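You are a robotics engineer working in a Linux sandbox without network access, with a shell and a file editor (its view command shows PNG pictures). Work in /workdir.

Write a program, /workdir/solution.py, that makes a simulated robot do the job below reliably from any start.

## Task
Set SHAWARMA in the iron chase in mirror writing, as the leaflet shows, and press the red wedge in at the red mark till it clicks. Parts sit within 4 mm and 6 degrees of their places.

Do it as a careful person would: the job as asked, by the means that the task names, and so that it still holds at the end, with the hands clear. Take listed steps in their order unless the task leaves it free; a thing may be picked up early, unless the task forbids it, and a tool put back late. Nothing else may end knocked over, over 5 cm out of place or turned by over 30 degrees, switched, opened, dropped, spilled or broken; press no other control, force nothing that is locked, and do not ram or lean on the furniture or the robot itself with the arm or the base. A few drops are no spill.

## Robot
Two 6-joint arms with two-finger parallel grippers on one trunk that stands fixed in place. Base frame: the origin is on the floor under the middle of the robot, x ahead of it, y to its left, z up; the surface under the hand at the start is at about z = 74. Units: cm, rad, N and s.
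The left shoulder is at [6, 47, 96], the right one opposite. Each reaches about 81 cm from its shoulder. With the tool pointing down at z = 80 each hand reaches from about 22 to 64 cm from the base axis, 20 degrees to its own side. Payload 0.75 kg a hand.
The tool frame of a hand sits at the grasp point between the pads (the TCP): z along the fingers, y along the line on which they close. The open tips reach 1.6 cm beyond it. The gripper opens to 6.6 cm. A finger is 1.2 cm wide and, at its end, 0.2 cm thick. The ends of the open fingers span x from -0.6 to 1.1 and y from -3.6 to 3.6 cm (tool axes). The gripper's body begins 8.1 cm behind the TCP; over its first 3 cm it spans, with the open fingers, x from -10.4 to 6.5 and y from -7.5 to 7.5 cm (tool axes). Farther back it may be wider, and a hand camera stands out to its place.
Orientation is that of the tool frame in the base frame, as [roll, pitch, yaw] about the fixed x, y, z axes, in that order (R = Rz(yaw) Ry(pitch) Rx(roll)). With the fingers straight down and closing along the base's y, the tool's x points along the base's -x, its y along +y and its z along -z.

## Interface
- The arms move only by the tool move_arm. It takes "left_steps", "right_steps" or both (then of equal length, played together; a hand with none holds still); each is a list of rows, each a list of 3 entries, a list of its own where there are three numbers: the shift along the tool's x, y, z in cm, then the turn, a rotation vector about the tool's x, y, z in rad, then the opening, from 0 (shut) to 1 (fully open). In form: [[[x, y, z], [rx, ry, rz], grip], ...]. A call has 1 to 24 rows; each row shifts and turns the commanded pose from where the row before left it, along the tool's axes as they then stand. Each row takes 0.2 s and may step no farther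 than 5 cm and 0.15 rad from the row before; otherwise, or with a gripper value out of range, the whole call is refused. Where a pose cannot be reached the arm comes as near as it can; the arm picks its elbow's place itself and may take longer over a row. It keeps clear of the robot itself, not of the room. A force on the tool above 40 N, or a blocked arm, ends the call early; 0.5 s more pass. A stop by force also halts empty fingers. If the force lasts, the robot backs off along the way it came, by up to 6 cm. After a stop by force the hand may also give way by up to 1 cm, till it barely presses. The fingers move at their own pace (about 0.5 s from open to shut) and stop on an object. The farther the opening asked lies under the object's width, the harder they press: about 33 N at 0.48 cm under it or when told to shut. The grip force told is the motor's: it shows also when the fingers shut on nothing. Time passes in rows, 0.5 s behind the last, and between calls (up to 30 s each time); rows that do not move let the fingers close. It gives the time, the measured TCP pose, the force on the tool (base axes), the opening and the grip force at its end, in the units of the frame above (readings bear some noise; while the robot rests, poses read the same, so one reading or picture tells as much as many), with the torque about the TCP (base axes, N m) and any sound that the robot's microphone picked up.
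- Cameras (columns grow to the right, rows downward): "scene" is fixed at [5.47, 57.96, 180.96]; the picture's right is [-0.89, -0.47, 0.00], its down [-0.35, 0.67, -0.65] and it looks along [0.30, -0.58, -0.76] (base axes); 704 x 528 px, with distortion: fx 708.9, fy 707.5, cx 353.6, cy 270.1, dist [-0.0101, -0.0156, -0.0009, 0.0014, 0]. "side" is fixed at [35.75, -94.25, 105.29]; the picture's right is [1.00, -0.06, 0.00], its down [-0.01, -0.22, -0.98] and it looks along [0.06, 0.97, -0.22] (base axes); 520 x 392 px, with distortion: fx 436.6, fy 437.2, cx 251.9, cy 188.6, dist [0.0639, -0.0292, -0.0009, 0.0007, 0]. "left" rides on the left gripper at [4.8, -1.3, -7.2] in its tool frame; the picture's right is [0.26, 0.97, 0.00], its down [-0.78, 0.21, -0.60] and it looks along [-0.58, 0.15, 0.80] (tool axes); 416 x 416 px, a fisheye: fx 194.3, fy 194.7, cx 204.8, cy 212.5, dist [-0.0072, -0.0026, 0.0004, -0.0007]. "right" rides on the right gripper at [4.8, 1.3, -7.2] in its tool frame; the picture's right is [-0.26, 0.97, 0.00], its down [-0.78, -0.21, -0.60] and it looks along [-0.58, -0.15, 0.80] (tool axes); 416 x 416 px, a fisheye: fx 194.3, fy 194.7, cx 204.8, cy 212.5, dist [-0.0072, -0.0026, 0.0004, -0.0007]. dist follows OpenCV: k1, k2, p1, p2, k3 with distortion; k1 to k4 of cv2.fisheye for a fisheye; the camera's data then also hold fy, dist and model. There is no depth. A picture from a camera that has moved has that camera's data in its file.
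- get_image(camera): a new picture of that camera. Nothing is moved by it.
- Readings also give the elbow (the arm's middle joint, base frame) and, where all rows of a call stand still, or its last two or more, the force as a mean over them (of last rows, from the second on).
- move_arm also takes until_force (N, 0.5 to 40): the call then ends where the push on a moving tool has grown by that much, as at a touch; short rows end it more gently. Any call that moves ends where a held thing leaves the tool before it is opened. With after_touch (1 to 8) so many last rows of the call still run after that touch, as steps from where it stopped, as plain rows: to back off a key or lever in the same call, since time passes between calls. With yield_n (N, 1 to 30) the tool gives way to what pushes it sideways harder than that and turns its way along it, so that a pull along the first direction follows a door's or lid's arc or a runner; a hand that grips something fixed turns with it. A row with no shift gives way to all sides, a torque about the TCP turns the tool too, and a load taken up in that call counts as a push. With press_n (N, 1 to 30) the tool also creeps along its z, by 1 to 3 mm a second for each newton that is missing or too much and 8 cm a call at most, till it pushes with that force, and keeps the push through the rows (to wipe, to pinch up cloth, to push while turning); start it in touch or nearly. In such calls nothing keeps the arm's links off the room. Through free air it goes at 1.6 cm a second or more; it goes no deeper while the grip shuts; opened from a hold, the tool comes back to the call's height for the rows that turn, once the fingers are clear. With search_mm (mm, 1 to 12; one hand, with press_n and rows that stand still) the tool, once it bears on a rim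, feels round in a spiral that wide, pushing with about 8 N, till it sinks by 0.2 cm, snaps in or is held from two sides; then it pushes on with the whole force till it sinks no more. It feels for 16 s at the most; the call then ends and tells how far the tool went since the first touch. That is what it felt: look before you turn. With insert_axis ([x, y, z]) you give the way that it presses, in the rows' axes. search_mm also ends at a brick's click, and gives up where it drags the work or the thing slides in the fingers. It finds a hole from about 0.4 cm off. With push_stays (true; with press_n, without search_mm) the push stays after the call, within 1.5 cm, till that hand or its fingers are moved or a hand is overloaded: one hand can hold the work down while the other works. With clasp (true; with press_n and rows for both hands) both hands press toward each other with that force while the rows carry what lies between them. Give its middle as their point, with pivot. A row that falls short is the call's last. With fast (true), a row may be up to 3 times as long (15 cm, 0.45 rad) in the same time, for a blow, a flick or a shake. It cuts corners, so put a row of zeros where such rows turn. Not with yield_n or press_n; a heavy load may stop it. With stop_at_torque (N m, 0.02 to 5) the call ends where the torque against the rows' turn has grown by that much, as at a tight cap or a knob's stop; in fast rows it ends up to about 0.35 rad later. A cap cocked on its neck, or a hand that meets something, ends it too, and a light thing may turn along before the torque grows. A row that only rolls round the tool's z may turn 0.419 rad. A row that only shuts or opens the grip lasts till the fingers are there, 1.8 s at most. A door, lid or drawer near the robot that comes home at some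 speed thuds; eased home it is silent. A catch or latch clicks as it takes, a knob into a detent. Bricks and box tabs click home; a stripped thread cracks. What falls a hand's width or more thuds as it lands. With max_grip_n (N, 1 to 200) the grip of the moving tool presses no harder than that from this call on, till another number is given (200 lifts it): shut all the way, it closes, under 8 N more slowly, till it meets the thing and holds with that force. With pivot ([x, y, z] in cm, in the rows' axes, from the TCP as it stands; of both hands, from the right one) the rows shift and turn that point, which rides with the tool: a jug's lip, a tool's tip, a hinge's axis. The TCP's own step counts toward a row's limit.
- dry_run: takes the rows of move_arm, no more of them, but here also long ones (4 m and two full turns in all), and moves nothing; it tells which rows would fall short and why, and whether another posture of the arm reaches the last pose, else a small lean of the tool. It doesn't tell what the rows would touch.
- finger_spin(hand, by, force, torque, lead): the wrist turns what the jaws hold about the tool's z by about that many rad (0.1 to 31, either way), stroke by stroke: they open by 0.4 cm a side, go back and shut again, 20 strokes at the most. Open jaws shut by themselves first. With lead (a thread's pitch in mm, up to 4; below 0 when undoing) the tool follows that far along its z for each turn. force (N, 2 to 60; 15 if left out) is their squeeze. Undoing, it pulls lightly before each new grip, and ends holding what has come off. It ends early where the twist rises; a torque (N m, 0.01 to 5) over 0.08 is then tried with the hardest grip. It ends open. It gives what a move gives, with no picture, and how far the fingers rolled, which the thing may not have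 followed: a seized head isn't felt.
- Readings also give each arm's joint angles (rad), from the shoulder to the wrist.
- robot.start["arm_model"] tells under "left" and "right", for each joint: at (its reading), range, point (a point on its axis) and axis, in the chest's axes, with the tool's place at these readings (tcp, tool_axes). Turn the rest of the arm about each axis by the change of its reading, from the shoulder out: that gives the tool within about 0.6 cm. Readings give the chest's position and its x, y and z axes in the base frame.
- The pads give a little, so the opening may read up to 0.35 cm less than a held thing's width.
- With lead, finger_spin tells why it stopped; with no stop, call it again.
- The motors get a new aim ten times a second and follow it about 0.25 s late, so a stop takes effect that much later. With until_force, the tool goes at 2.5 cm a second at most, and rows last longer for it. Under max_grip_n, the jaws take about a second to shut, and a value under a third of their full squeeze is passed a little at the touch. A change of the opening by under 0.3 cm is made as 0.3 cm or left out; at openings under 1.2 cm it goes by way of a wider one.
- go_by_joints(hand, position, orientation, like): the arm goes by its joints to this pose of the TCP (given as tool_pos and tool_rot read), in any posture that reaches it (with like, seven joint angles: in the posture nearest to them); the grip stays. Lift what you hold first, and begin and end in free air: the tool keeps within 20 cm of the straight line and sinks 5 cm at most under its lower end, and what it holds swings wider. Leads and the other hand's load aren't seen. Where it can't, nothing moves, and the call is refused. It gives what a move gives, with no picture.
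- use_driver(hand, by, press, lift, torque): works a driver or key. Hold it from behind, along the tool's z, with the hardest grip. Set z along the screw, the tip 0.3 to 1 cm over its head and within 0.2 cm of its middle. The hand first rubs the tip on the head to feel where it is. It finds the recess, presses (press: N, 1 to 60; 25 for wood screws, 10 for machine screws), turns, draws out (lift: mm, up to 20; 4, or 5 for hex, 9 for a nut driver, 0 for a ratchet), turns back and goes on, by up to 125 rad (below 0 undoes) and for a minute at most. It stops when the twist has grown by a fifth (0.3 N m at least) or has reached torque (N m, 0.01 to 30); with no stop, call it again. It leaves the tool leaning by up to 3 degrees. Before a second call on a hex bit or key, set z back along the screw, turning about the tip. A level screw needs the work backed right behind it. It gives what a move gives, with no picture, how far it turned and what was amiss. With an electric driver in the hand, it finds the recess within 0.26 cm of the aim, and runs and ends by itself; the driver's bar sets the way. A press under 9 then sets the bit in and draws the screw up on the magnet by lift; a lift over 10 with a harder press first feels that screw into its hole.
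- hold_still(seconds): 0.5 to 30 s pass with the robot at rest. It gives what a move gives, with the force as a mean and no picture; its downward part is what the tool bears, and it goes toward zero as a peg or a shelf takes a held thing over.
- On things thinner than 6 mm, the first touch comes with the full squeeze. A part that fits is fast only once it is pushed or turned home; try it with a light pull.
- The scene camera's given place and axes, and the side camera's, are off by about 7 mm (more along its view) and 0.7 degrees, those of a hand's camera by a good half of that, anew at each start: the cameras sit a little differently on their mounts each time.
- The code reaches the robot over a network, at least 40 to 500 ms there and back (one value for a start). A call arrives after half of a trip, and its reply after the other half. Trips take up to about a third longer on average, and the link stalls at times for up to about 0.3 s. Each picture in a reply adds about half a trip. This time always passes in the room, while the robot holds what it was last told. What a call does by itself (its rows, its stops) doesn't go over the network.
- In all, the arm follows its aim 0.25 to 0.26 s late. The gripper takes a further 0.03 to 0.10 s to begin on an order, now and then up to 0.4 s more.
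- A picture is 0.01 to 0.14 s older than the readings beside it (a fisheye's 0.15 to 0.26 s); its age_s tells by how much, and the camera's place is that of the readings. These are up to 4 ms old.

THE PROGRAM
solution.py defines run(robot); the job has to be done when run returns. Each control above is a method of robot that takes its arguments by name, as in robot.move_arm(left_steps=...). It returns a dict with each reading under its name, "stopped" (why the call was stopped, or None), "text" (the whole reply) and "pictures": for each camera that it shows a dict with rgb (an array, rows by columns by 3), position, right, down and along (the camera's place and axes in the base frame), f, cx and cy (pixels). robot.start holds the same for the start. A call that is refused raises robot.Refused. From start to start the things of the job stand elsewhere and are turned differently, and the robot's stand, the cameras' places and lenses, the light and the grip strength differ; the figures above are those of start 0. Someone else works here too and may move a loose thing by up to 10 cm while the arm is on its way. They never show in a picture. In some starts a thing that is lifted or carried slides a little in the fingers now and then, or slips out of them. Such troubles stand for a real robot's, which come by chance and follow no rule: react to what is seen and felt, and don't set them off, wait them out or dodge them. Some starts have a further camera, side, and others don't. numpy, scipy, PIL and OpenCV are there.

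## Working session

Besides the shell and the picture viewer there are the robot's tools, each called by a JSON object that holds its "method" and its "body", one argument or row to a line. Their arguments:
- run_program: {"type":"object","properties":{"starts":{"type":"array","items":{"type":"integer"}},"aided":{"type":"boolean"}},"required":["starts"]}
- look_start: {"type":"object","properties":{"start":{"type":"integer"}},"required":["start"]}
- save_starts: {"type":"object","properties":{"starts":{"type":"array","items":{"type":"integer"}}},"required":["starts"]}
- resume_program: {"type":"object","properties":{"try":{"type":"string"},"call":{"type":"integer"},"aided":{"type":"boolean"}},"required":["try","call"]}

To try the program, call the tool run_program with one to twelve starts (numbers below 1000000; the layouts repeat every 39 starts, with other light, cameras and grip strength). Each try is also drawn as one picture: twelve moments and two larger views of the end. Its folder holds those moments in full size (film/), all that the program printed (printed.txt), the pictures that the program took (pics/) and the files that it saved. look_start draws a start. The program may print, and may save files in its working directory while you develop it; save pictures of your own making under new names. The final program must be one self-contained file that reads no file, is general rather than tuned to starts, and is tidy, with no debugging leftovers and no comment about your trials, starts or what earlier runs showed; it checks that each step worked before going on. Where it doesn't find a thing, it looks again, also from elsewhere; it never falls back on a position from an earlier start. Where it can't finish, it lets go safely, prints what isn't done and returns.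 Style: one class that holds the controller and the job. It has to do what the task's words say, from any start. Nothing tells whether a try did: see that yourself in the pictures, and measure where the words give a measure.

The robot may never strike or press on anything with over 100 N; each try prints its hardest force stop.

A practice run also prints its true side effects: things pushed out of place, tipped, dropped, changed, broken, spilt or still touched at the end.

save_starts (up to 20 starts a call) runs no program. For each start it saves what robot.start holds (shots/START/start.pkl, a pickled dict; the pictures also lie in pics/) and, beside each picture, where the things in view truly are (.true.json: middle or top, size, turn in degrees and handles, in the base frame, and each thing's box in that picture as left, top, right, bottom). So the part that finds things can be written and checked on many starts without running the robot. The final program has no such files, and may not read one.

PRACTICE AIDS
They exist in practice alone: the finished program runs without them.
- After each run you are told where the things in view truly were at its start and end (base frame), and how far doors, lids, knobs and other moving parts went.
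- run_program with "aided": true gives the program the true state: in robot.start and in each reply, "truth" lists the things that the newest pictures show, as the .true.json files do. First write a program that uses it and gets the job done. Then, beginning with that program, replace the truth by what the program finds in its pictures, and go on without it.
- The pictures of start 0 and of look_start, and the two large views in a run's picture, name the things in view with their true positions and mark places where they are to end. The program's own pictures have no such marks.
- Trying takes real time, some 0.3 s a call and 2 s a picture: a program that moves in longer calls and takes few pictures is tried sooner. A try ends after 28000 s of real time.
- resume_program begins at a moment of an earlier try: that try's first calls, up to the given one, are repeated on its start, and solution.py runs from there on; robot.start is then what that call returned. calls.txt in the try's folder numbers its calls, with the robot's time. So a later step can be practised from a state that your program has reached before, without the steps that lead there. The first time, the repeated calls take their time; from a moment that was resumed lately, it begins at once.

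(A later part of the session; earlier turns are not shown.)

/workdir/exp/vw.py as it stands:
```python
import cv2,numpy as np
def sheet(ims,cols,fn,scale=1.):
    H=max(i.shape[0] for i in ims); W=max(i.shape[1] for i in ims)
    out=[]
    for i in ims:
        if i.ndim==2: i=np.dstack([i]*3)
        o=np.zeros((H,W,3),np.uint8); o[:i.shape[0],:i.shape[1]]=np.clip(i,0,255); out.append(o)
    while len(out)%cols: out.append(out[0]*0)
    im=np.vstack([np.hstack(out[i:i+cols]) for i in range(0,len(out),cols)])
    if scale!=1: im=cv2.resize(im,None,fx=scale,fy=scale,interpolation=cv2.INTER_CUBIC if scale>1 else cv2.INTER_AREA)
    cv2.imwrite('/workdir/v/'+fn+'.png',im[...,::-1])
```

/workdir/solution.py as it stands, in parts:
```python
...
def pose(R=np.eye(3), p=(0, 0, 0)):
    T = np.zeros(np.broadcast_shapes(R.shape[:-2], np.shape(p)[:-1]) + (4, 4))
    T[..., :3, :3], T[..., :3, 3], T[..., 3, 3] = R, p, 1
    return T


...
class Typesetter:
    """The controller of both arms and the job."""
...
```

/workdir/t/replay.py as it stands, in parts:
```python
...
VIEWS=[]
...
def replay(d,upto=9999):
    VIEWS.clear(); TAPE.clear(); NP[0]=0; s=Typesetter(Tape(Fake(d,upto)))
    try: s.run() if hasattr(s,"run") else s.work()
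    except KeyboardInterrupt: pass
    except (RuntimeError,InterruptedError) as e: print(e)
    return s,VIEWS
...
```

```bash
cd /workdir && ls runs | tail -10 && grep -v "  reg " runs/015_start27/log.txt | cut -c1-260 | head -120
```

```text
012_start3
012_start5
013_start3
014_start3
015_start0
015_start26
015_start27
015_start34
015_start37
015_start9
[25|9] SURVEY leaflet [ 46.33 -32.  ] 0.0 kit [array([41.81,  1.27, 75.41]), array([44.18,  2.1 , 74.78])] 
     A@[-14.72  13.55   1.08] yaw46 t0 s0.97 
     W@[-7.71 16.43  1.08] yaw54 t0 s0.96 
     E@[-13.01   0.01   1.08] yaw-85 t0 s0.91 
     A@[8.27 5.46 1.08] yaw-163 t0 s0.95 
     N@[ 4.57 26.06  1.08] yaw83 t0 s0.95 
     A@[-3.96 30.62  1.08] yaw71 t0 s0.94 
     H@[ 11.71 -22.26   1.08] yaw-18 t0 s0.94 
     M@[  8.58 -14.87   1.08] yaw-80 t0 s0.95 
     wedge@[  8.57 -29.65   1.08] yaw-143 t0 s0.91
[28|10]  notice gone [] new ['middling block@[-14.22  34.11  -0.54] yaw144 t112 s0.92 NF']
[35|12] EXAMINE middling block@[-14.22  34.11  -0.54] yaw144 t112 s0.92 NF -> ['S@[-13.8   33.89  -0.2 ] yaw-34 t90 s0.90 X']
[35|12] PLAN S S@[-13.8   33.89  -0.2 ] yaw-34 t90 s0.90 X left span 3.6 back 0.15 roll 0.0 tilt 0 reach 25.7 rest [-9.76  6.22  2.75] 0.3s
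[41|14]  pick None S@[-13.77  33.89  -0.2 ] yaw-124 t90 s0.92 moved [ 0.03  0.01 -0.  ] miss [ 0.01 -0.04 -0.01] 3.48
[44|15]   hold False [0. 0. 0. 0. 0. 0.] 0.55 at [-10.1    6.07   3.85] [ 2.9 -4.2 -0.5]
[49|16]   letgo at [-10.06   5.96   1.03] [-1.2  1.3 -1.9] -> S@[-9.99  6.    0.99] yaw-105 t90 s0.80 seat [  0.   -10.37   2.27] chase [0. 0.]
[51|17]  notice gone [] new []
[53|18]  notice gone [] new ['S@[-11.69   4.42   1.31] yaw-145 t44 s0.83 NF']
[59|20] EXAMINE S@[-11.69   4.42   1.31] yaw-145 t44 s0.83 NF -> ['S@[-10.06   5.98   1.  ] yaw44 t90 s0.95 X']
[59|20] PLAN S S@[-10.06   5.98   1.  ] yaw44 t90 s0.95 X left span 3.6 back 0.15 roll 0.0 tilt 50 reach 52.3   0.0s
[67|22]  pick None S@[-10.08   6.     1.02] yaw35 t90 s0.97 moved [-0.02  0.02  0.02] miss [ 0.04 -0.04  0.1 ] 3.48
[70|23]   hold True [-0.1  -0.01 -0.17  0.    0.01  0.  ] 0.96 at [ 0.09 -9.63  5.66] [-5.1  4.5 -1.4]
[76|24]   letgo at [  0.06 -10.42   2.48] [-2.5  7.5  3.7] -> S@[  0.06 -10.37   2.36] yaw90 t0 s0.96 seat [ -0.   -10.37   2.28] chase [-0.  0.]
[76|24] PLAN H H@[ 11.71 -22.26   1.08] yaw-18 t0 s0.94 right span 3.6 back 0.15 roll 0.0 tilt 10 reach 53.7   0.1s
[85|26]  pick None H@[ 11.62 -22.15   1.12] yaw-18 t0 s0.98 moved [-0.09  0.1   0.05] miss [-0.03 -0.04  0.04] 3.48
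[89|27]   hold True [-0.03  0.01  0.02 -0.   -0.01 -0.  ] 0.98 at [-0.   -7.37  5.58] [7.2 8.4 0.2]
[96|28]   letgo at [-0.06 -8.19  2.3 ] [-1.5  0.  -0.4] -> H@[-0.04 -8.16  2.33] yaw90 t0 s0.98 seat [-0.01 -8.17  2.28] chase [-0.  0.]
[96|28] PLAN A A@[8.27 5.46 1.08] yaw-163 t0 s0.95 left span 3.6 back 0.15 roll 0.0 tilt 20 reach 56.0 rest [-12.    -9.09   2.61] 0.2s
[105|30]  pick None A@[8.23 5.5  1.16] yaw-164 t0 s0.97 moved [-0.04  0.04  0.08] miss [ 0.01 -0.03  0.01] 3.48
[109|31]   hold True [-0.25 -0.   -0.58  0.    0.09  0.  ] 0.97 at [-11.97 -10.33   3.56] [ 0.6 -1.4 -2.2]
[114|32]   letgo at [-11.98 -10.29   1.24] [ 0.1 -0.5 -0.6] -> A@[-11.9  -10.23   1.12] yaw91 t0 s0.97 seat [-0.01 -5.67  2.28] chase [-0.  0.]
[114|32] PLAN A A@[-11.9  -10.23   1.08] yaw91 t0 s0.97 right span 3.6 back 0.15 roll 0.0 tilt 10 reach 50.4   0.0s
[123|34]  pick None A@[-11.93 -10.22   1.08] yaw91 t0 s0.98 moved [-0.02  0.01  0.01] miss [-0.05 -0.02 -0.06] 3.48
[126|35]   hold True [ 0.01 -0.01  0.08  0.   -0.01 -0.  ] 0.98 at [-0.01 -4.95  5.63] [-0.3 -1.7 -1.4]
[133|36]   letgo at [-0.04 -5.7   2.42] [ 6.2  8.4 -0.1] -> A@[-0.03 -5.64  2.34] yaw-90 t0 s0.98 seat [-0.01 -5.67  2.28] chase [-0. -0.]
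[133|36] PLAN W W@[-7.71 16.43  1.08] yaw54 t0 s0.95 left span 3.6 back 0.15 roll 0.0 tilt 20 reach 42.4   0.1s
[142|38]  pick None W@[-7.71 16.41  1.13] yaw54 t0 s0.98 moved [ 0.   -0.02  0.06] miss [-0.12 -0.04 -0.02] 3.48
[146|39]   hold True [ 0.01  0.   -0.23 -0.    0.05  0.  ] 0.97 at [-0.02 -1.8   5.25] [-5.9  7.  -2.4]
[152|40]   letgo at [ 0.12 -2.75  2.38] [-0.9  3.8  2.6] -> W@[ 0.05 -2.67  2.37] yaw-90 t0 s0.97 seat [-0.01 -2.66  2.28] chase [-0.01  0.01]
[152|40] PLAN A A@[-14.71  13.51   1.08] yaw47 t0 s0.97 left span 3.6 back 0.15 roll 0.0 tilt 5 reach 38.7   0.0s
[159|42]  pick None A@[-14.73  13.51   1.09] yaw46 t0 s0.98 moved [-0.02 -0.01  0.02] miss [-0.01  0.05 -0.06] 3.48
[163|43]   hold True [-0.06  0.    0.09  0.    0.01  0.  ] 0.97 at [-0.15  1.17  5.7 ] [-1.7  0.3 -0.5]
[169|44]   letgo at [0.05 0.32 2.33] [-5.5  7.8  2.3] -> A@[0.05 0.32 2.33] yaw-90 t0 s0.98 seat [-0.01  0.35  2.28] chase [-0.01  0.02]
[172|45]  notice gone [] new []
[174|46]  notice gone [] new []
[176|47]  notice gone [] new []
[178|48]  notice gone [] new []
[180|49]  notice gone [] new []
[184|50]  notice gone [] new ['narrow block@[ -3.11 -34.76  -0.12] yaw-94 t90 s1.21']
[190|52] EXAMINE narrow block@[ -3.11 -34.76  -0.12] yaw-94 t90 s1.21 -> ['narrow block@[ -3.1  -34.69  -0.04] yaw-66 t180 s1.16 NF X']
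[190|52] PLAN R narrow block@[ -3.1  -34.69  -0.04] yaw-66 t180 s1.16 NF X right span 3.6 back 0.15 roll 0.0 tilt 40 reach 40.3 rest [-12.    -9.13   2.45] 0.5s
[197|54]  pick None narrow block@[ -3.14 -34.77  -0.17] yaw-66 t180 s1.35 moved [-0.04 -0.08 -0.13] miss [0.08 0.05 0.07] 3.48
[200|55]   hold False [0. 0. 0. 0. 0. 0.] 0.58 at [-12.06  -7.9    4.22] [ 2.   0.6 -1.4]
[205|56]   letgo at [-11.97  -7.96   1.26] [-0.8 -1.7 -0.6] -> narrow block@[-11.93  -7.76   1.11] yaw-76 t90 s0.77 seat [-0.    2.75  2.28] chase [-0.01  0.02]
[208|57]  notice gone [] new ['middling block@[-11.76  -7.92   1.11] yaw179 t90 s0.91 NF']
[221|61] EXAMINE middling block@[-11.76  -7.92   1.11] yaw179 t90 s0.91 NF -> []
[224|62]  notice gone [] new ['narrow block@[-11.9   -7.98   1.08] yaw14 t90 s0.83']
[231|64] EXAMINE narrow block@[-11.9   -7.98   1.08] yaw14 t90 s0.83 -> []
[234|65]  notice gone [] new []
[236|66]  notice gone [] new ['middling block@[-11.8   -7.81   1.64] yaw-1 t87 s0.90 NF']
[250|70] EXAMINE middling block@[-11.8   -7.81   1.64] yaw-1 t87 s0.90 NF -> []
[252|71]  notice gone [] new []
[256|72]  notice gone [] new ['middling block@[-12.17  -6.91   2.22] yaw91 t103 s0.84 NF']
[262|74] EXAMINE middling block@[-12.17  -6.91   2.22] yaw91 t103 s0.84 NF -> []
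[266|75]  notice gone [] new []
[270|76]  notice gone [] new []
[272|77]  notice gone [] new []
[276|78]  notice gone [] new []
[278|79]  notice gone [] new []
[282|80]  notice gone [] new []
[286|81]  notice gone [] new ['narrow block@[ 12.54 -30.25   1.62] yaw179 t81 s1.04 NF']
[299|85] EXAMINE narrow block@[ 12.54 -30.25   1.62] yaw179 t81 s1.04 NF -> []
[303|86]  notice gone [] new []
[305|87]  notice gone [] new []
[307|88]  notice gone [] new []
[310|89]  notice gone [] new ['middling block@[-11.76  -8.08   1.1 ] yaw-178 t93 s0.91 NF']
[325|93] EXAMINE middling block@[-11.76  -8.08   1.1 ] yaw-178 t93 s0.91 NF -> []
[329|94]  notice gone [] new ['narrow block@[-11.88  -7.99   1.08] yaw-26 t90 s0.86']
[337|96] EXAMINE narrow block@[-11.88  -7.99   1.08] yaw-26 t90 s0.86 -> []
[340|97]  notice gone [] new []
[343|98]  notice gone [] new []
[345|99]  notice gone [] new []
[349|100]  notice gone [] new []
[352|101]  notice gone [] new []
[355|102]  notice gone [] new []
[359|103]  notice gone [] new []
[363|104]  notice gone [] new []
[366|105]  notice gone [] new []
[370|106]  notice gone [] new []
[375|107]  notice gone [] new ['wide block@[ 12.38 -30.11   2.02] yaw-0 t94 s1.01 NF']
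[388|111] EXAMINE wide block@[ 12.38 -30.11   2.02] yaw-0 t94 s1.01 NF -> []
[391|112]  notice gone [] new []
[393|113]  notice gone [] new []
[396|114]  notice gone [] new []
[400|114] END cpu 66 real 576
```

```bash
cd /workdir && cat t/replay.py t/pv.py t/r5.py t/r7.py t/mkresume.py; python t/pv.py 015_start27 "[50,51,52,54,55,56,57,58,59,60,61,62]"; ls v | head
```

```text
"""usage: exec'd; replay(run) -> (job, views); replies come from the tape whatever is asked"""
import os,glob,sys
os.environ['DEVLOG']='/tmp/replay.txt'
exec(open(os.environ.get('SRC','/workdir/solution.py')).read()); exec(open('/workdir/exp/vw.py').read())
def load(d):
    start,tape,moves=pickle.load(open(f'/workdir/runs/{d}/tape.pkl','rb'))[:3]
    F=sorted((f for f in glob.glob(f'/workdir/runs/{d}/pics/*.png') if '/000_' not in f),key=lambda f:int(f.split('/')[-1].split('_')[0]))
    return start,tape,F
class Fake:
    class Refused(Exception): pass
    def __init__(s,d,upto): s.start,s.tape,s.F=load(d); s.i=0; s.k=0; s.upto=upto
    def __getattr__(s,n):
        def f(**k):
            if s.i>=min(len(s.tape),s.upto): raise KeyboardInterrupt
            m,r=s.tape[s.i]; s.i+=1
            if m!=n: print('diverged at',s.i,m,n); raise KeyboardInterrupt
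            if isinstance(r,str): raise s.Refused(r)
            if n=='get_image':
                for p in r['pictures'].values(): p['rgb']=cv2.imread(s.F[s.k])[...,::-1]
                s.k+=1
            return r
        return f
VIEWS=[]
wrap('snap',lambda s,r,c,arm:VIEWS.append(r))
def replay(d,upto=9999):
    VIEWS.clear(); TAPE.clear(); NP[0]=0; s=Typesetter(Tape(Fake(d,upto)))
    try: s.run() if hasattr(s,"run") else s.work()
    except KeyboardInterrupt: pass
    except (RuntimeError,InterruptedError) as e: print(e)
    return s,VIEWS
def overlay(v,shape,T,half=60,size=400,txt=''):
    c=project(v,T[:3,3]).astype(int) if half<200 else np.array([208,208]); k=size/2/half
    im=np.pad(v.image*(.75+.25*v.clear[...,None]),((half,half),(half,half),(0,0)))[c[1]:c[1]+2*half,c[0]:c[0]+2*half]
    im=cv2.resize(im,(size,size),interpolation=cv2.INTER_CUBIC).clip(0,255).astype(np.uint8)
    P,t,w=outline(shape,(inverse(T)@v.pose)[:3,3]); P=carry(T,P); px,n,wt=find_edges(v,P,t@T[:3,:3].T,w,2); uv=project(v,P)
    for u,ok,sh in zip(uv,(wt>.2)&(abs(((px-uv)*n).sum(1))<1.2),shows(v,P)):
        if sh: cv2.circle(im,tuple(((u-c+half+.5)*k).astype(int).tolist()),1,(0,255,0) if ok else (0,80,255),-1)
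    cv2.putText(im,txt,(2,14),0,.5,(255,255,255),1)
    return im
import sys,glob,cv2,numpy as np
exec(open('/workdir/exp/vw.py').read())
d=sys.argv[1]; F=sorted(f for f in glob.glob(f'/workdir/runs/{d}/pics/*.png') if '/000_' not in f)
ims=[]
for i in eval(sys.argv[2]):
    im=cv2.imread(F[i])[...,::-1].copy()
    if len(sys.argv)>3: im=cv2.resize(im[90:290,108:308],None,fx=2,fy=2,interpolation=cv2.INTER_CUBIC)
    cv2.putText(im,f'{i%len(F)} '+F[i].split('/')[-1][:5],(2,14),0,.5,(255,255,255),1); ims.append(im)
sheet(ims,min(4,len(ims)),'s')
import os,sys; os.environ['SRC']=f'/workdir/runs/{sys.argv[1]}/solution.py'
exec(open('t/replay.py').read())
T_=[]
_t=track
def track(views,kind,guess,*a):
    r=_t(views,kind,guess,*a)
    if sys._getframe(1).f_code.co_name=='spot' or sys._getframe(2).f_code.co_name=='check_hold': T_.append((NP[0]-1,views[-1],r.kind,r.pose.copy(),r.score,sys._getframe(1).f_code.co_name,guess.copy(),a))
    return r
s,V=replay(sys.argv[1])
pickle.dump(T_,open(f't/close_{sys.argv[1]}.pkl','wb'))
exec(open('t/replay.py').read())
ims=[]
for run,idx in zip(sys.argv[1::2],sys.argv[2::2]):
  for i,v,k,T,sc,who,g,a in pickle.load(open(f't/close_{run}.pkl','rb')):
    if i in eval(idx): ims.append(overlay(v,part_shape(k),T,half=60,size=400,txt=f'{i} {sc:.2f}'))
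sheet(ims,4,'s')
"""mkresume.py RUN UPTO codefile : dev build whose run() adopts the job state of RUN after UPTO calls and runs the code (job is s)"""
import os,sys,base64,subprocess,zlib
run_,upto,code=sys.argv[1],int(sys.argv[2]),open(sys.argv[3]).read()
cache=f'/workdir/t/state_{run_}_{upto}.b64'
if not os.path.exists(cache):
    os.environ['SRC']=f'/workdir/runs/{run_}/solution.py'
    exec(open('/workdir/t/replay.py').read())
    s,V=replay(run_,upto)
    st={k:v for k,v in s.__dict__.items() if k not in('robot','reply','kit')}
    open(cache,'w').write(base64.b64encode(zlib.compress(pickle.dumps(st))).decode())
body='\n'.join('        '+l for l in code.split('\n'))
open('/tmp/extra.py','w').write(f'''
import base64, zlib
def work(s):
        s.__dict__.update(pickle.loads(zlib.decompress(base64.b64decode("{open(cache).read()}")))); s.kit = kit_shape(s.chase)
        fresh = new_arm("left", 1)
        for a in s.arms:
            for k, v in fresh.__dict__.items(): a.__dict__.setdefault(k, v)
        s.note(s.robot.start); L, R = s.arms
        for a in s.arms:
            if not a.parked: a.grip = min(1, a.opening / 6.6) if not a.held else 0; s.jump(a, shift(0.5 * Z) @ command(a, a.q, 0))
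{body}
Typesetter.work = work
''')
subprocess.run(['/workdir/build.sh','/tmp/extra.py'])
a.png
b.png
s.png
```

View /workdir/v/s.png

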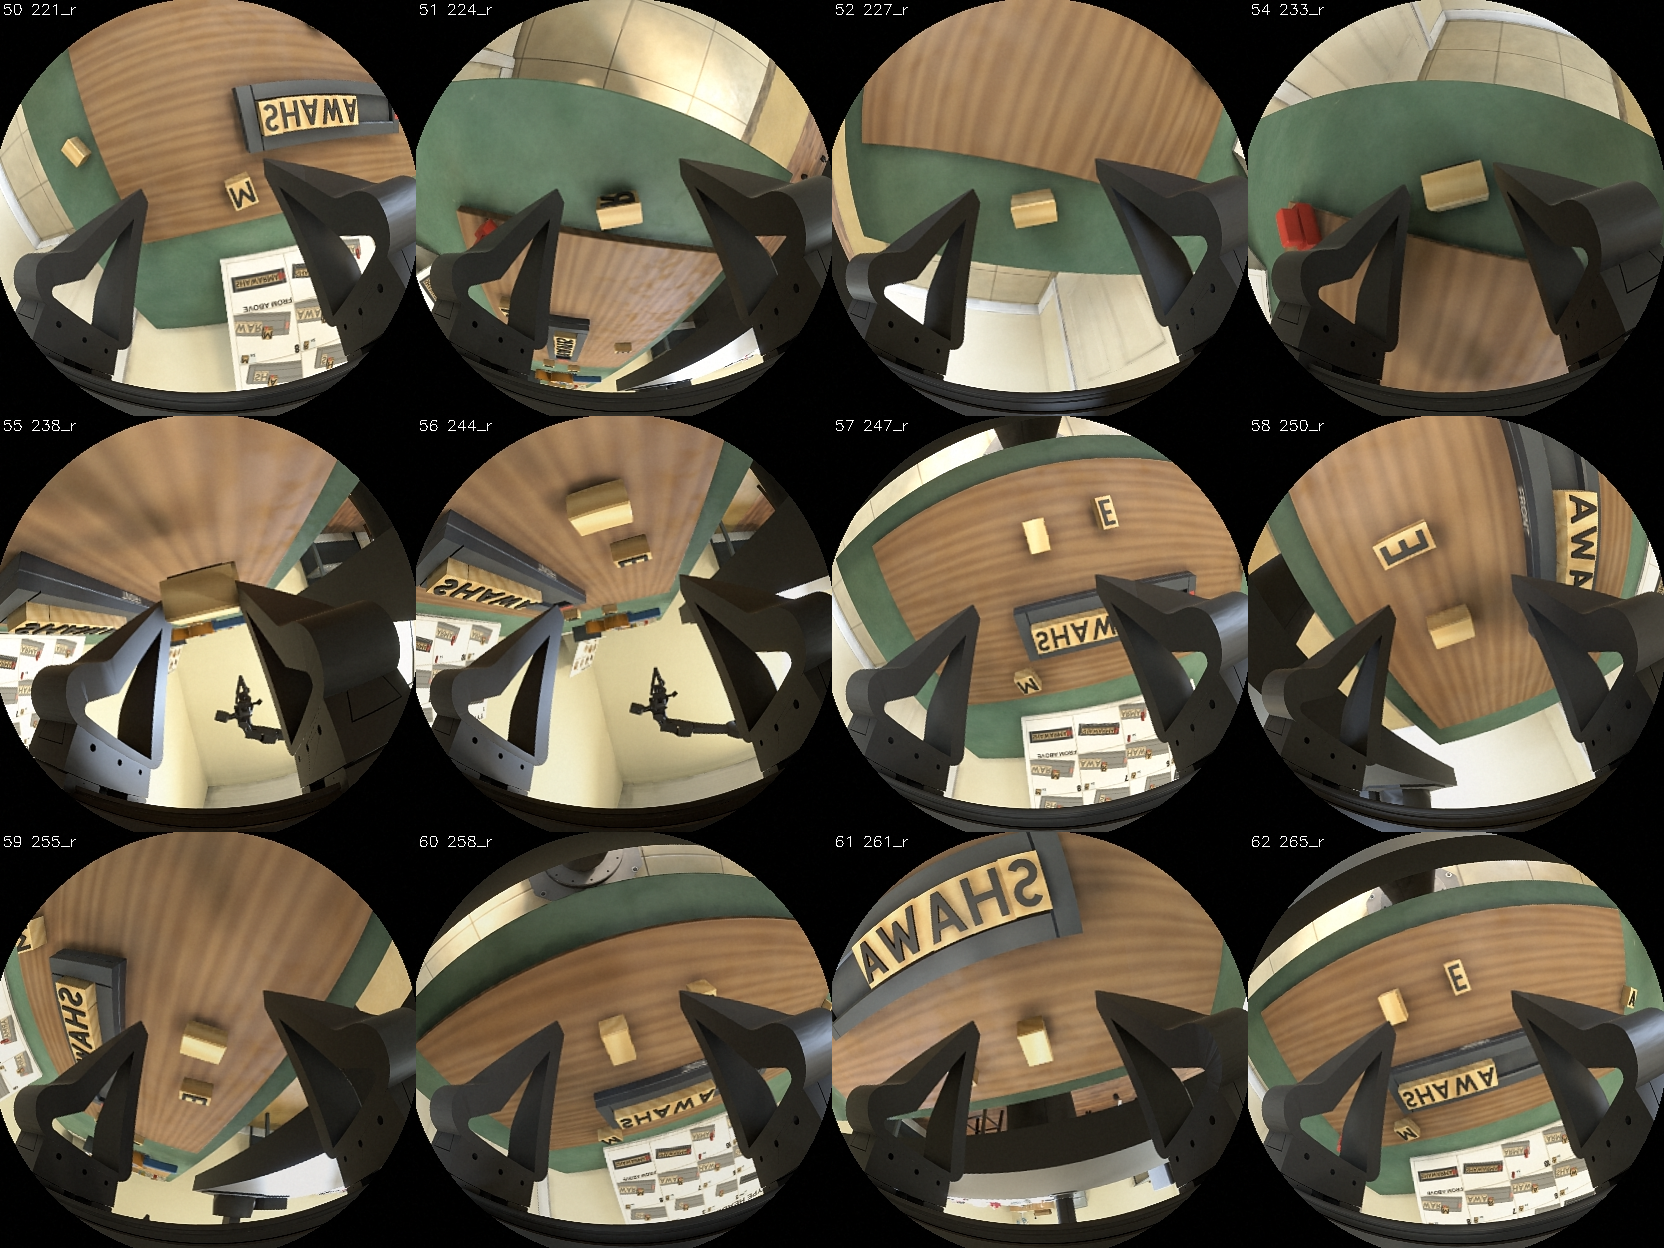

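```bash
cd /workdir && cat > t/d1.py <<'E'
import os,sys; run_=sys.argv[1]; os.environ['SRC']=f'/workdir/runs/{run_}/solution.py'
exec(open('t/replay.py').read())
EX=[]
_ex=Typesetter.examine
def ex(s,part):
    n=len(VIEWS); p=Record(**vars(part)); _ex(s,part); EX.append((p,n,len(VIEWS)))
Typesetter.examine=ex
T_=[]
_t=track
def track(views,kind,guess,*a):
    r=_t(views,kind,guess,*a)
    if sys._getframe(1).f_code.co_name=='spot' or sys._getframe(2).f_code.co_name=='check_hold': T_.append((NP[0]-1,views[-1],r.kind,r.pose.copy(),r.score,sys._getframe(1).f_code.co_name,guess.copy(),a))
    return r
s,V=replay(run_)
pickle.dump(T_,open(f't/close_{run_}.pkl','wb'))
pickle.dump((V,EX),open(f't/views_{run_}.pkl','wb'))
print(len(V),len(EX))
E
(python t/d1.py 015_start27; python t/d1.py 015_start26;python t/d1.py 015_start34 )& (python t/d1.py 015_start37; python t/d1.py 015_start0; python t/d1.py 015_start9) ; wait; grep -h "press\|CHECKROW" runs/015_*/log.txt | cut -c1-200
```

```text
[230|60] CHECKROW 8
[346|102] press 4 [ 0.1  -0.09  0.58] [-0.07  0.13 -0.02] [-2.47, 2.2, 3.26] [ 0.35 -0.33 -0.88] 55.37136172941686
[347|102] press 6 [ 0.1  -0.09  0.58] [-0.12  0.1  -0.07] [-8.1, 7.21, 7.04] [ 0.35 -0.33 -0.88] 55.37136172941686
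[348|102] press 8 [ 0.1  -0.09  0.58] [-0.07  0.11 -0.08] [-9.98, 9.52, 10.91] [ 0.35 -0.33 -0.88] 55.37136172941686
[349|102] press 10 [ 0.1  -0.09  0.58] [-0.05  0.09 -0.17] [-8.36, 9.33, 13.68] [ 0.35 -0.33 -0.88] 55.37136172941686
[406|108] CHECKROW 8
[473|125] press 4 [ 0.06 -0.1   0.15] [ 0.   -0.   -0.01] [6.38, -5.84, 7.5] [-0.  0. -1.] 43.94808137224572
[474|125] press 6 [ 0.06 -0.1   0.15] [ 0.   -0.   -0.01] [2.36, -2.56, 7.29] [-0.  0. -1.] 43.94808137224572
[475|125] press 8 [ 0.06 -0.1   0.15] [ 0.    0.01 -0.01] [2.83, -2.93, 10.95] [-0.  0. -1.] 43.94808137224572
[476|125] press 10 [ 0.06 -0.1   0.15] [ 0.    0.01 -0.02] [1.17, -1.05, 12.78] [-0.  0. -1.] 43.94808137224572
[477|125] press 12 [ 0.06 -0.1   0.15] [-0.01  0.02 -0.02] [6.63, -6.54, 17.03] [-0.  0. -1.] 43.94808137224572
[478|125] press 14 [ 0.06 -0.1   0.15] [-0.04  0.11 -0.03] [3.32, -2.66, 17.51] [-0.  0. -1.] 43.94808137224572
[479|125] press 16 [ 0.06 -0.1   0.15] [-0.04  0.09 -0.03] [0.58, 0.3, 19.47] [-0.  0. -1.] 43.94808137224572
[480|125] press 18 [ 0.06 -0.1   0.15] [-0.06  0.06 -0.04] [-1.84, 2.79, 20.41] [-0.  0. -1.] 43.94808137224572
[481|125] press 20 [ 0.06 -0.1   0.15] [-0.06  0.07 -0.03] [-3.2, 4.61, 22.77] [-0.  0. -1.] 43.94808137224572
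[482|125] press 22 [ 0.06 -0.1   0.15] [-0.07  0.04 -0.04] [-2.66, 4.07, 26.44] [-0.  0. -1.] 43.94808137224572
[483|125] press 24 [ 0.06 -0.1   0.15] [-0.07  0.04 -0.05] [-1.2, 3.59, 31.26] [-0.  0. -1.] 43.94808137224572
[488|126] CHECKROW 9
[495|127] press 4 [ 0.05 -0.04  0.15] [-0.09  0.    0.02] [-2.0, 1.73, 1.58] [-0.  0. -1.] 43.94714579792847
[496|127] press 6 [ 0.05 -0.04  0.15] [-0.09  0.01  0.  ] [-3.02, 3.32, 4.02] [-0.  0. -1.] 43.94714579792847
[497|127] press 8 [ 0.05 -0.04  0.15] [-0.08 -0.01 -0.02] [3.31, -2.94, 11.83] [-0.  0. -1.] 43.94714579792847
[498|127] press 10 [ 0.05 -0.04  0.15] [-0.08  0.   -0.02] [2.57, -2.36, 13.71] [-0.  0. -1.] 43.94714579792847
[499|127] press 12 [ 0.05 -0.04  0.15] [-0.08  0.   -0.02] [2.22, -1.71, 16.07] [-0.  0. -1.] 43.94714579792847
[500|127] press 14 [ 0.05 -0.04  0.15] [-0.08  0.01 -0.03] [1.02, -0.8, 17.48] [-0.  0. -1.] 43.94714579792847
[501|127] press 16 [ 0.05 -0.04  0.15] [-0.08  0.01 -0.03] [2.84, -2.17, 20.66] [-0.  0. -1.] 43.94714579792847
[502|127] press 18 [ 0.05 -0.04  0.15] [-0.09  0.03 -0.03] [-2.91, 2.66, 21.31] [-0.  0. -1.] 43.94714579792847
[503|127] press 20 [ 0.05 -0.04  0.15] [-0.1   0.03 -0.05] [2.16, -2.06, 27.68] [-0.  0. -1.] 43.94714579792847
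[504|127] press 22 [ 0.05 -0.04  0.15] [-0.1   0.03 -0.06] [2.24, -1.78, 30.61] [-0.  0. -1.] 43.94714579792847
[505|127] press 24 [ 0.05 -0.04  0.15] [-0.1   0.04 -0.06] [2.77, -1.89, 32.23] [-0.  0. -1.] 43.94714579792847
[510|128] CHECKROW 9
[517|129] press 4 [-0.01 -0.09  0.12] [0.05 0.01 0.  ] [0.31, -0.08, 2.5] [-0.  0. -1.] 43.94558805579682
[518|129] press 6 [-0.01 -0.09  0.12] [ 0.05  0.01 -0.02] [1.48, -0.43, 7.63] [-0.  0. -1.] 43.94558805579682
[519|129] press 8 [-0.01 -0.09  0.12] [ 0.05  0.01 -0.02] [1.15, -0.45, 11.27] [-0.  0. -1.] 43.94558805579682
[520|129] press 10 [-0.01 -0.09  0.12] [ 0.06 -0.   -0.03] [4.27, -3.02, 15.35] [-0.  0. -1.] 43.94558805579682
[521|129] press 12 [-0.01 -0.09  0.12] [ 0.06 -0.   -0.04] [5.91, -4.85, 18.89] [-0.  0. -1.] 43.94558805579682
[522|129] press 14 [-0.01 -0.09  0.12] [ 0.06  0.01 -0.04] [5.84, -4.63, 20.07] [-0.  0. -1.] 43.94558805579682
[523|129] press 16 [-0.01 -0.09  0.12] [ 0.05  0.02 -0.04] [7.27, -5.89, 22.11] [-0.  0. -1.] 43.94558805579682
[524|129] press 18 [-0.01 -0.09  0.12] [ 0.04  0.03 -0.05] [3.34, -2.21, 22.71] [-0.  0. -1.] 43.94558805579682
[525|129] press 20 [-0.01 -0.09  0.12] [ 0.05  0.27 -0.02] [0.33, 2.26, 27.36] [-0.  0. -1.] 43.94558805579682
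[216|53] CHECKROW 8
[270|66] press 4 [-0.05 -0.1   0.32] [-0.02 -0.    0.  ] [2.13, -3.14, 5.24] [ 0.14 -0.14 -0.98] 54.18245965164151
[271|66] press 6 [-0.05 -0.1   0.32] [-0.03  0.11 -0.12] [0.9, -1.41, 7.76] [ 0.14 -0.14 -0.98] 54.18245965164151
[489|157] CHECKROW 8
[544|170] press 4 [0.   0.03 0.26] [-0.08  0.02 -0.02] [5.0, -5.27, 6.42] [ 0.08 -0.18 -0.98] 53.88817329754098
[545|170] press 6 [0.   0.03 0.26] [-0.12  0.04 -0.05] [5.25, -5.31, 9.72] [ 0.08 -0.18 -0.98] 53.88817329754098
[546|170] press 8 [0.   0.03 0.26] [-0.16  0.09 -0.07] [2.0, -2.31, 11.73] [ 0.08 -0.18 -0.98] 53.88817329754098
[547|170] press 10 [0.   0.03 0.26] [-0.16  0.1  -0.08] [3.11, -2.57, 15.17] [ 0.08 -0.18 -0.98] 53.88817329754098
[548|170] press 12 [0.   0.03 0.26] [-0.16  0.15 -0.09] [-6.94, 7.01, 15.59] [ 0.08 -0.18 -0.98] 53.88817329754098
[549|170] press 14 [0.   0.03 0.26] [-0.14  0.2  -0.1 ] [-8.09, 8.09, 17.7] [ 0.08 -0.18 -0.98] 53.88817329754098
[550|170] press 16 [0.   0.03 0.26] [-0.15  0.15 -0.1 ] [-2.54, 4.35, 21.59] [ 0.08 -0.18 -0.98] 53.88817329754098
[551|170] press 18 [0.   0.03 0.26] [-0.07  0.1  -0.14] [-8.84, 9.94, 22.04] [ 0.08 -0.18 -0.98] 53.88817329754098
[228|55] CHECKROW 8
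[251|60] press 4 [-0.06 -0.07  0.31] [ 0.01 -0.02 -0.02] [4.26, -6.65, 7.49] [-0.  0. -1.] 51.65196567201079
[252|60] press 6 [-0.06 -0.07  0.31] [ 0.   -0.01 -0.03] [5.29, -6.57, 9.99] [-0.  0. -1.] 51.65196567201079
[253|60] press 8 [-0.06 -0.07  0.31] [-0.    0.02 -0.03] [0.06, 0.14, 11.09] [-0.  0. -1.] 51.65196567201079
[254|60] press 10 [-0.06 -0.07  0.31] [-0.01  0.08 -0.11] [4.95, -6.77, 14.47] [-0.  0. -1.] 51.65196567201079Traceback (most recent call last):
  File "/workdir/t/d1.py", line 14, in <module>
    s,V=replay(run_)
        ~~~~~~^^^^^^
  File "<string>", line 27, in replay
  File "<string>", line 1316, in run
  File "<string>", line 1294, in work
  File "<string>", line 1262, in set_part
  File "<string>", line 1362, in g
  File "<string>", line 1378, in <lambda>
  File "<string>", line 1341, in desc
AttributeError: 'NoneType' object has no attribute 'kind'
Traceback (most recent call last):
  File "/workdir/t/d1.py", line 14, in <module>
    s,V=replay(run_)
        ~~~~~~^^^^^^
  File "<string>", line 27, in replay
  File "<string>", line 1316, in run
  File "<string>", line 1294, in work
  File "<string>", line 1262, in set_part
  File "<string>", line 1362, in g
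  File "<string>", line 1378, in <lambda>
  File "<string>", line 1341, in desc
AttributeError: 'NoneType' object has no attribute 'kind'
Traceback (most recent call last):
  File "/workdir/t/d1.py", line 14, in <module>
    s,V=replay(run_)
        ~~~~~~^^^^^^
  File "<string>", line 27, in replay
  File "<string>", line 1316, in run
  File "<string>", line 1294, in work
  File "<string>", line 1262, in set_part
  File "<string>", line 1362, in g
  File "<string>", line 1378, in <lambda>
  File "<string>", line 1341, in desc
AttributeError: 'NoneType' object has no attribute 'kind'
Traceback (most recent call last):
  File "/workdir/t/d1.py", line 14, in <module>
    s,V=replay(run_)
        ~~~~~~^^^^^^
  File "<string>", line 27, in replay
  File "<string>", line 1316, in run
  File "<string>", line 1294, in work
  File "<string>", line 1262, in set_part
  File "<string>", line 1362, in g
  File "<string>", line 1378, in <lambda>
  File "<string>", line 1341, in desc
AttributeError: 'NoneType' object has no attribute 'kind'
Traceback (most recent call last):
  File "/workdir/t/d1.py", line 14, in <module>
    s,V=replay(run_)
        ~~~~~~^^^^^^
  File "<string>", line 27, in replay
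  File "<string>", line 1316, in run
  File "<string>", line 1294, in work
  File "<string>", line 1262, in set_part
  File "<string>", line 1362, in g
  File "<string>", line 1378, in <lambda>
  File "<string>", line 1341, in desc
AttributeError: 'NoneType' object has no attribute 'kind'
Traceback (most recent call last):
  File "/workdir/t/d1.py", line 14, in <module>
    s,V=replay(run_)
        ~~~~~~^^^^^^
  File "<string>", line 27, in replay
  File "<string>", line 1316, in run
  File "<string>", line 1294, in work
  File "<string>", line 1262, in set_part
  File "<string>", line 1362, in g
  File "<string>", line 1378, in <lambda>
  File "<string>", line 1341, in desc
AttributeError: 'NoneType' object has no attribute 'kind'
```

```bash
cd /workdir && grep -v "  reg " runs/015_start37/log.txt | grep -n "W@\|W " | cut -c1-220 | head -40; echo; grep -B2 -A2 "FAIL" runs/015_start26/log.txt | grep -v "  reg " | cut -c1-220 | head -90
```

```text
6:     W@[-15.45  25.84   1.08] yaw20 t0 s0.97 
37:[121|35] PLAN W W@[-15.45  25.84   1.08] yaw20 t0 s0.97 left span 3.6 back 0.15 roll 0.0 tilt 45 reach 32.0   0.1s
39:[128|37]  FAIL pick the W is not where it was W@[-15.49  25.85   1.08] yaw19 t0 s0.67 [(4.69, array([ 0.5, -1.2, -1.8]))]
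43:[139|41]  notice gone [] new ['W@[-15.4   25.81   1.08] yaw20 t0 s0.96']
44:[139|41] PLAN W W@[-15.4   25.81   1.08] yaw20 t0 s0.96 left span 3.6 back 0.15 roll 0.0 tilt 45 reach 32.1   0.0s
46:[144|43]  FAIL pick the W is not where it was W@[-15.49  25.85   1.09] yaw19 t0 s0.69 [(4.69, array([-0.9,  6.7,  0.2]))]
50:[155|47]  notice gone [] new ['W@[-15.4   25.89   1.08] yaw20 t0 s0.96']
51:[155|47] PLAN W W@[-15.4   25.89   1.08] yaw20 t0 s0.96 left span 3.6 back 0.15 roll 0.0 tilt 45 reach 32.0   0.0s
53:[160|49]  FAIL pick the W is not where it was W@[-15.49  25.86   1.08] yaw19 t0 s0.68 [(4.69, array([-0.6,  1.2, -2.5]))]
57:[171|53]  notice gone [] new ['W@[-15.41  25.92   1.08] yaw20 t0 s0.96']
58:[171|53] PLAN W W@[-15.41  25.92   1.08] yaw20 t0 s0.96 left span 3.6 back 0.15 roll 0.0 tilt 45 reach 32.0   0.0s
60:[176|55]  FAIL pick the W is not where it was W@[-15.5   25.85   1.08] yaw19 t0 s0.67 [(4.69, array([ 0. , -0.1, -0.5]))]
64:[187|59]  notice gone [] new ['W@[-15.41  25.92   1.08] yaw20 t0 s0.96']
65:[187|59] PLAN W W@[-15.41  25.92   1.08] yaw20 t0 s0.96 left span 3.6 back 0.15 roll 0.0 tilt 45 reach 32.0   0.0s
67:[192|61]  FAIL pick the W is not where it was W@[-15.5   25.86   1.08] yaw19 t0 s0.65 [(4.69, array([-0.8,  1.4, -0.1]))]
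71:[203|65]  notice gone [] new ['W@[-15.4   25.87   1.08] yaw20 t0 s0.96']
72:[203|65] PLAN W W@[-15.4   25.87   1.08] yaw20 t0 s0.96 left span 3.6 back 0.15 roll 0.0 tilt 45 reach 32.0   0.0s
74:[208|67]  FAIL pick the W is not where it was W@[-15.46  25.84   1.07] yaw19 t0 s0.69 [(4.69, array([-1.6,  3.6, -0.5]))]
78:[219|71]  notice gone [] new ['W@[-15.42  25.9    1.08] yaw20 t0 s0.96']
79:[219|71] PLAN W W@[-15.42  25.9    1.08] yaw20 t0 s0.96 left span 3.6 back 0.15 roll 0.0 tilt 45 reach 32.0   0.0s
81:[224|73]  FAIL pick the W is not where it was W@[-15.5   25.89   1.06] yaw19 t0 s0.69 [(4.69, array([-2.7,  6.1,  2.1]))]
85:[235|77]  notice gone [] new ['W@[-15.43  25.91   1.08] yaw20 t0 s0.96']
86:[235|77] PLAN W W@[-15.43  25.91   1.08] yaw20 t0 s0.96 left span 3.6 back 0.50 roll 0.0 tilt 45 reach 31.9   0.0s
88:[240|79]  FAIL pick the W is not where it was W@[-15.48  25.87   1.07] yaw19 t0 s0.67 [(4.69, array([-0.5, -1.7, -1.3]))]
92:[251|83]  notice gone [] new ['W@[-15.42  25.89   1.08] yaw20 t0 s0.96']
93:[251|83] PLAN W W@[-15.42  25.89   1.08] yaw20 t0 s0.96 left span 3.6 back 0.15 roll 0.0 tilt 45 reach 32.0   0.0s
95:[256|85]  FAIL pick the W is not where it was W@[-15.52  25.87   1.08] yaw19 t0 s0.69 [(4.69, array([-1.9,  3.6, -0.5]))]
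99:[267|89]  notice gone [] new ['W@[-15.41  25.86   1.08] yaw20 t0 s0.96']
100:[267|89] PLAN W W@[-15.41  25.86   1.08] yaw20 t0 s0.96 left span 3.6 back 0.15 roll 0.0 tilt 45 reach 32.0   0.0s
102:[272|91]  FAIL pick the W is not where it was W@[-15.49  25.87   1.08] yaw19 t0 s0.69 [(4.69, array([-1. ,  3.6,  1.4]))]
106:[283|95]  notice gone [] new ['W@[-15.41  25.88   1.08] yaw20 t0 s0.96']
107:[283|95] PLAN W W@[-15.41  25.88   1.08] yaw20 t0 s0.96 left span 3.6 back 0.75 roll 0.0 tilt 45 reach 31.9   0.1s
109:[288|97]  FAIL pick the W is not where it was W@[-15.47  25.86   1.07] yaw19 t0 s0.67 [(4.69, array([-2. ,  5.2,  1.3]))]
113:[299|101]  notice gone [] new ['W@[-15.43  25.95   1.08] yaw20 t0 s0.96']
114:[299|101] PLAN W W@[-15.43  25.95   1.08] yaw20 t0 s0.96 left span 3.6 back 0.50 roll 0.0 tilt 45 reach 31.8   0.0s
116:[304|103]  FAIL pick the W is not where it was W@[-15.49  25.86   1.07] yaw19 t0 s0.67 [(4.69, array([-1. ,  0.2, -0.4]))]
120:[315|107]  notice gone [] new ['W@[-15.42  25.93   1.08] yaw20 t0 s0.96']
121:[315|107] PLAN W W@[-15.42  25.93   1.08] yaw20 t0 s0.96 left span 3.6 back 0.50 roll 0.0 tilt 45 reach 31.9   0.0s
123:[320|109]  FAIL pick the W is not where it was W@[-15.49  25.87   1.07] yaw19 t0 s0.69 [(4.69, array([-2. ,  6.5,  0.7]))]
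127:[331|113]  notice gone [] new ['W@[-15.42  25.94   1.08] yaw20 t0 s0.96']

[68|20] PLAN A middling block@[ 16.83 -11.18   0.3 ] yaw137 t90 s0.97 NF X left span 3.6 back 0.15 roll 0.0 tilt 45 reach 56.9 rest [-10.03  14.87   2.85] 0.3s
[75|22]  notice gone ['M@[ 15.08 -29.2    0.4 ] yaw60 t27 s0.85 NF'] new []
[75|22]  FAIL pick the middling block is not where it was middling block@[ 16.91 -11.34   0.21] yaw63 t90 s0.78 [(4.68, array([-5.9,  7.5, -0.5]))]
[82|23]  notice gone [] new ['M@[ 14.97 -29.02   0.49] yaw59 t24 s0.93 NF', 'wide block@[ 16.82 -11.28   0.43] yaw-129 t84 s1.16 NF']
--
[115|32] PLAN A A@[-10.19 -13.91   1.3 ] yaw62 t90 s0.94 X left span 3.6 back 0.15 roll 0.0 tilt 40 reach 50.7   0.1s
[121|34]  notice gone [] new []
[121|34]  FAIL pick the A is not where it was A@[-10.14 -13.92   1.29] yaw-78 t90 s0.73 [(4.68, array([-4.2,  5.6, -0.4]))]
[125|35]  notice gone [] new ['narrow block@[-10.02 -14.     1.08] yaw62 t0 s0.88']
[132|37] EXAMINE narrow block@[-10.02 -14.     1.08] yaw62 t0 s0.88 -> ['A@[-10.16 -13.9    1.3 ] yaw50 t90 s0.92 X']
[132|37] PLAN A A@[-10.16 -13.9    1.3 ] yaw50 t90 s0.92 X left span 3.6 back 0.15 roll 0.0 tilt 40 reach 50.5   0.0s
[134|38]  notice gone [] new []
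[134|38]  FAIL pick the A is not where it was A@[-10.16 -13.99   1.3 ] yaw-112 t90 s0.69 [(6.58, array([-3.2,  3.3, -1.6]))]
[138|39]  notice gone [] new ['middling block@[-10.1  -13.95   1.3 ] yaw-116 t90 s0.90']
[144|41] EXAMINE middling block@[-10.1  -13.95   1.3 ] yaw-116 t90 s0.90 -> ['A@[-10.15 -13.91   1.3 ] yaw46 t90 s0.91 X']
--
[152|43]  pick None A@[-10.21 -14.07   1.23] yaw-103 t90 s0.88 NF moved [-0.06 -0.16 -0.07] miss [ 0.03 -0.03  0.14] 3.48
[156|44]   hold False [0. 0. 0. 0. 0. 0.] 0.68 at [ 0.15 -4.93  5.83] [ 0.   0.4 -0.4]
[156|44]  FAIL insert the A sits badly in the fingers A@[ 0.14 -4.95  5.87] yaw-90 t6 s0.68 NF [(3.48, array([ 0. ,  0.4, -0.4]))]
[160|45]   hold False [0. 0. 0. 0. 0. 0.] 0.58 at [-10.02  13.9    4.13] [-0.1  0.6  0.1]
[165|46]   letgo at [-9.89 13.97  1.1 ] [ 0.2  1.5 -0.3] -> A@[-9.82 14.06  1.13] yaw-120 t0 s0.94 seat [-0.01 -5.67  2.27] chase [0. 0.]
--
[253|68] PLAN M M@[ 14.24 -30.13   0.13] yaw74 t48 s0.92 NF X right span 3.6 back 0.15 roll 0.0 tilt 22 reach 53.8 rest [-10.81 -10.69   2.2 ] 0.2s
[256|69]  notice gone [] new ['M@[ 14.95 -29.14   0.76] yaw60 t18 s0.97 NF']
[256|69]  FAIL pick the M is not where it was M@[ 14.34 -29.83   0.47] yaw72 t49 s0.63 NF [(6.58, array([-6.5, -2. , -0.6]))]
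[264|71] EXAMINE M@[ 14.95 -29.14   0.76] yaw60 t18 s0.97 NF -> ['M@[ 14.34 -29.95   0.24] yaw73 t46 s0.91 NF X']
[264|71] PLAN M M@[ 14.34 -29.95   0.24] yaw73 t46 s0.91 NF X right span 3.6 back 0.15 roll 0.0 tilt 21 reach 54.7 rest [-10.81 -10.69   2.2 ] 0.1s
[267|72]  notice gone [] new ['M@[ 14.99 -29.17   0.83] yaw60 t18 s0.96 NF']
[267|72]  FAIL pick the M is not where it was M@[ 14.1  -29.91  -0.33] yaw71 t47 s0.58 NF [(6.58, array([-9.3, -2.9, -2.4]))]
[275|74] EXAMINE M@[ 14.99 -29.17   0.83] yaw60 t18 s0.96 NF -> ['M@[ 14.28 -29.94   0.26] yaw72 t45 s0.91 NF X']
[275|74] PLAN M M@[ 14.28 -29.94   0.26] yaw72 t45 s0.91 NF X right span 3.6 back 0.15 roll 0.0 tilt 22 reach 54.2 rest [-10.81 -10.69   2.2 ] 0.2s
[278|75]  notice gone [] new ['M@[ 14.99 -29.16   0.87] yaw60 t18 s0.97 NF']
[278|75]  FAIL pick the M is not where it was M@[ 14.18 -29.84  -0.13] yaw72 t47 s0.58 NF [(6.58, array([-1.1, -1.2, -1.2]))]
[286|77] EXAMINE M@[ 14.99 -29.16   0.87] yaw60 t18 s0.97 NF -> ['M@[ 14.29 -29.93   0.28] yaw74 t46 s0.92 NF X']
[286|77] PLAN M M@[ 14.29 -29.93   0.28] yaw74 t46 s0.92 NF X right span 3.6 back 0.15 roll 0.0 tilt 22 reach 54.9 rest [-10.81 -10.69   2.2 ] 0.1s
[289|78]  notice gone [] new ['M@[ 15.02 -29.2    0.93] yaw62 t21 s0.97 NF']
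[289|78]  FAIL pick the M is not where it was M@[ 14.11 -29.86  -0.36] yaw72 t47 s0.56 NF [(6.58, array([-7.8, -2.7, -1.6]))]
[297|80] EXAMINE M@[ 15.02 -29.2    0.93] yaw62 t21 s0.97 NF -> []
[299|81]  notice gone [] new ['M@[ 14.84 -29.14   0.78] yaw61 t27 s0.93 NF']
--
[306|83] PLAN M M@[ 14.34 -29.98   0.29] yaw73 t46 s0.91 NF X right span 3.6 back 0.15 roll 0.0 tilt 21 reach 54.8 rest [-10.81 -10.69   2.2 ] 0.2s
[310|84]  notice gone [] new ['M@[ 15.01 -29.19   0.91] yaw61 t19 s0.97 NF']
[310|84]  FAIL pick the M is not where it was M@[ 14.07 -29.9   -0.41] yaw71 t47 s0.56 NF [(6.58, array([-0.2, -0.4, -1.9]))]
[318|86] EXAMINE M@[ 15.01 -29.19   0.91] yaw61 t19 s0.97 NF -> ['M@[ 14.29 -29.94   0.26] yaw73 t46 s0.92 NF X']
[318|86] PLAN M M@[ 14.29 -29.94   0.26] yaw73 t46 s0.92 NF X right span 3.6 back 0.15 roll 0.0 tilt 22 reach 54.8 rest [-10.81 -10.69   2.2 ] 0.2s
[321|87]  notice gone [] new ['M@[ 15.   -29.22   0.95] yaw62 t21 s0.97 NF']
[321|87]  FAIL pick the M is not where it was M@[ 14.23 -29.87   0.11] yaw73 t49 s0.59 NF [(6.58, array([-11. ,  -3.3,  -2.2]))]
[329|89] EXAMINE M@[ 15.   -29.22   0.95] yaw62 t21 s0.97 NF -> ['M@[ 14.77 -29.67   0.43] yaw70 t28 s0.91 NF X']
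[329|89] PLAN M M@[ 14.77 -29.67   0.43] yaw70 t28 s0.91 NF X right span 3.6 back 0.15 roll 0.0 tilt 8 reach 54.7 rest [-11.1  -10.52   2.52] 0.1s
--
[436|115]   hold True [-0.02  0.   -0.1  -0.   -0.06 -0.  ] 1.00 at [-0.04 10.71  5.68] [-3.   3.6 -0.8]
[441|116]   letgo at [ 0.03 10.33  2.43] [ 1.  -1.6  0.2] -> wedge@[ 0.05 10.29  2.64] yaw-89 t2 s0.88 NF seat [ 0.01 10.55  2.27] chase [0.02 0.05]
[441|116]  FAIL insert the wedge does not sit well wedge@[ 0.05 10.29  2.64] yaw-89 t2 s0.88 NF [(6.58, array([ 2. , -1. , -2.5]))]
[446|117]  notice gone [] new ['wedge@[-0.03 10.51  2.02] yaw-90 t10 s1.03 NF']
[451|119] EXAMINE wedge@[-0.03 10.51  2.02] yaw-90 t10 s1.03 NF -> []
```

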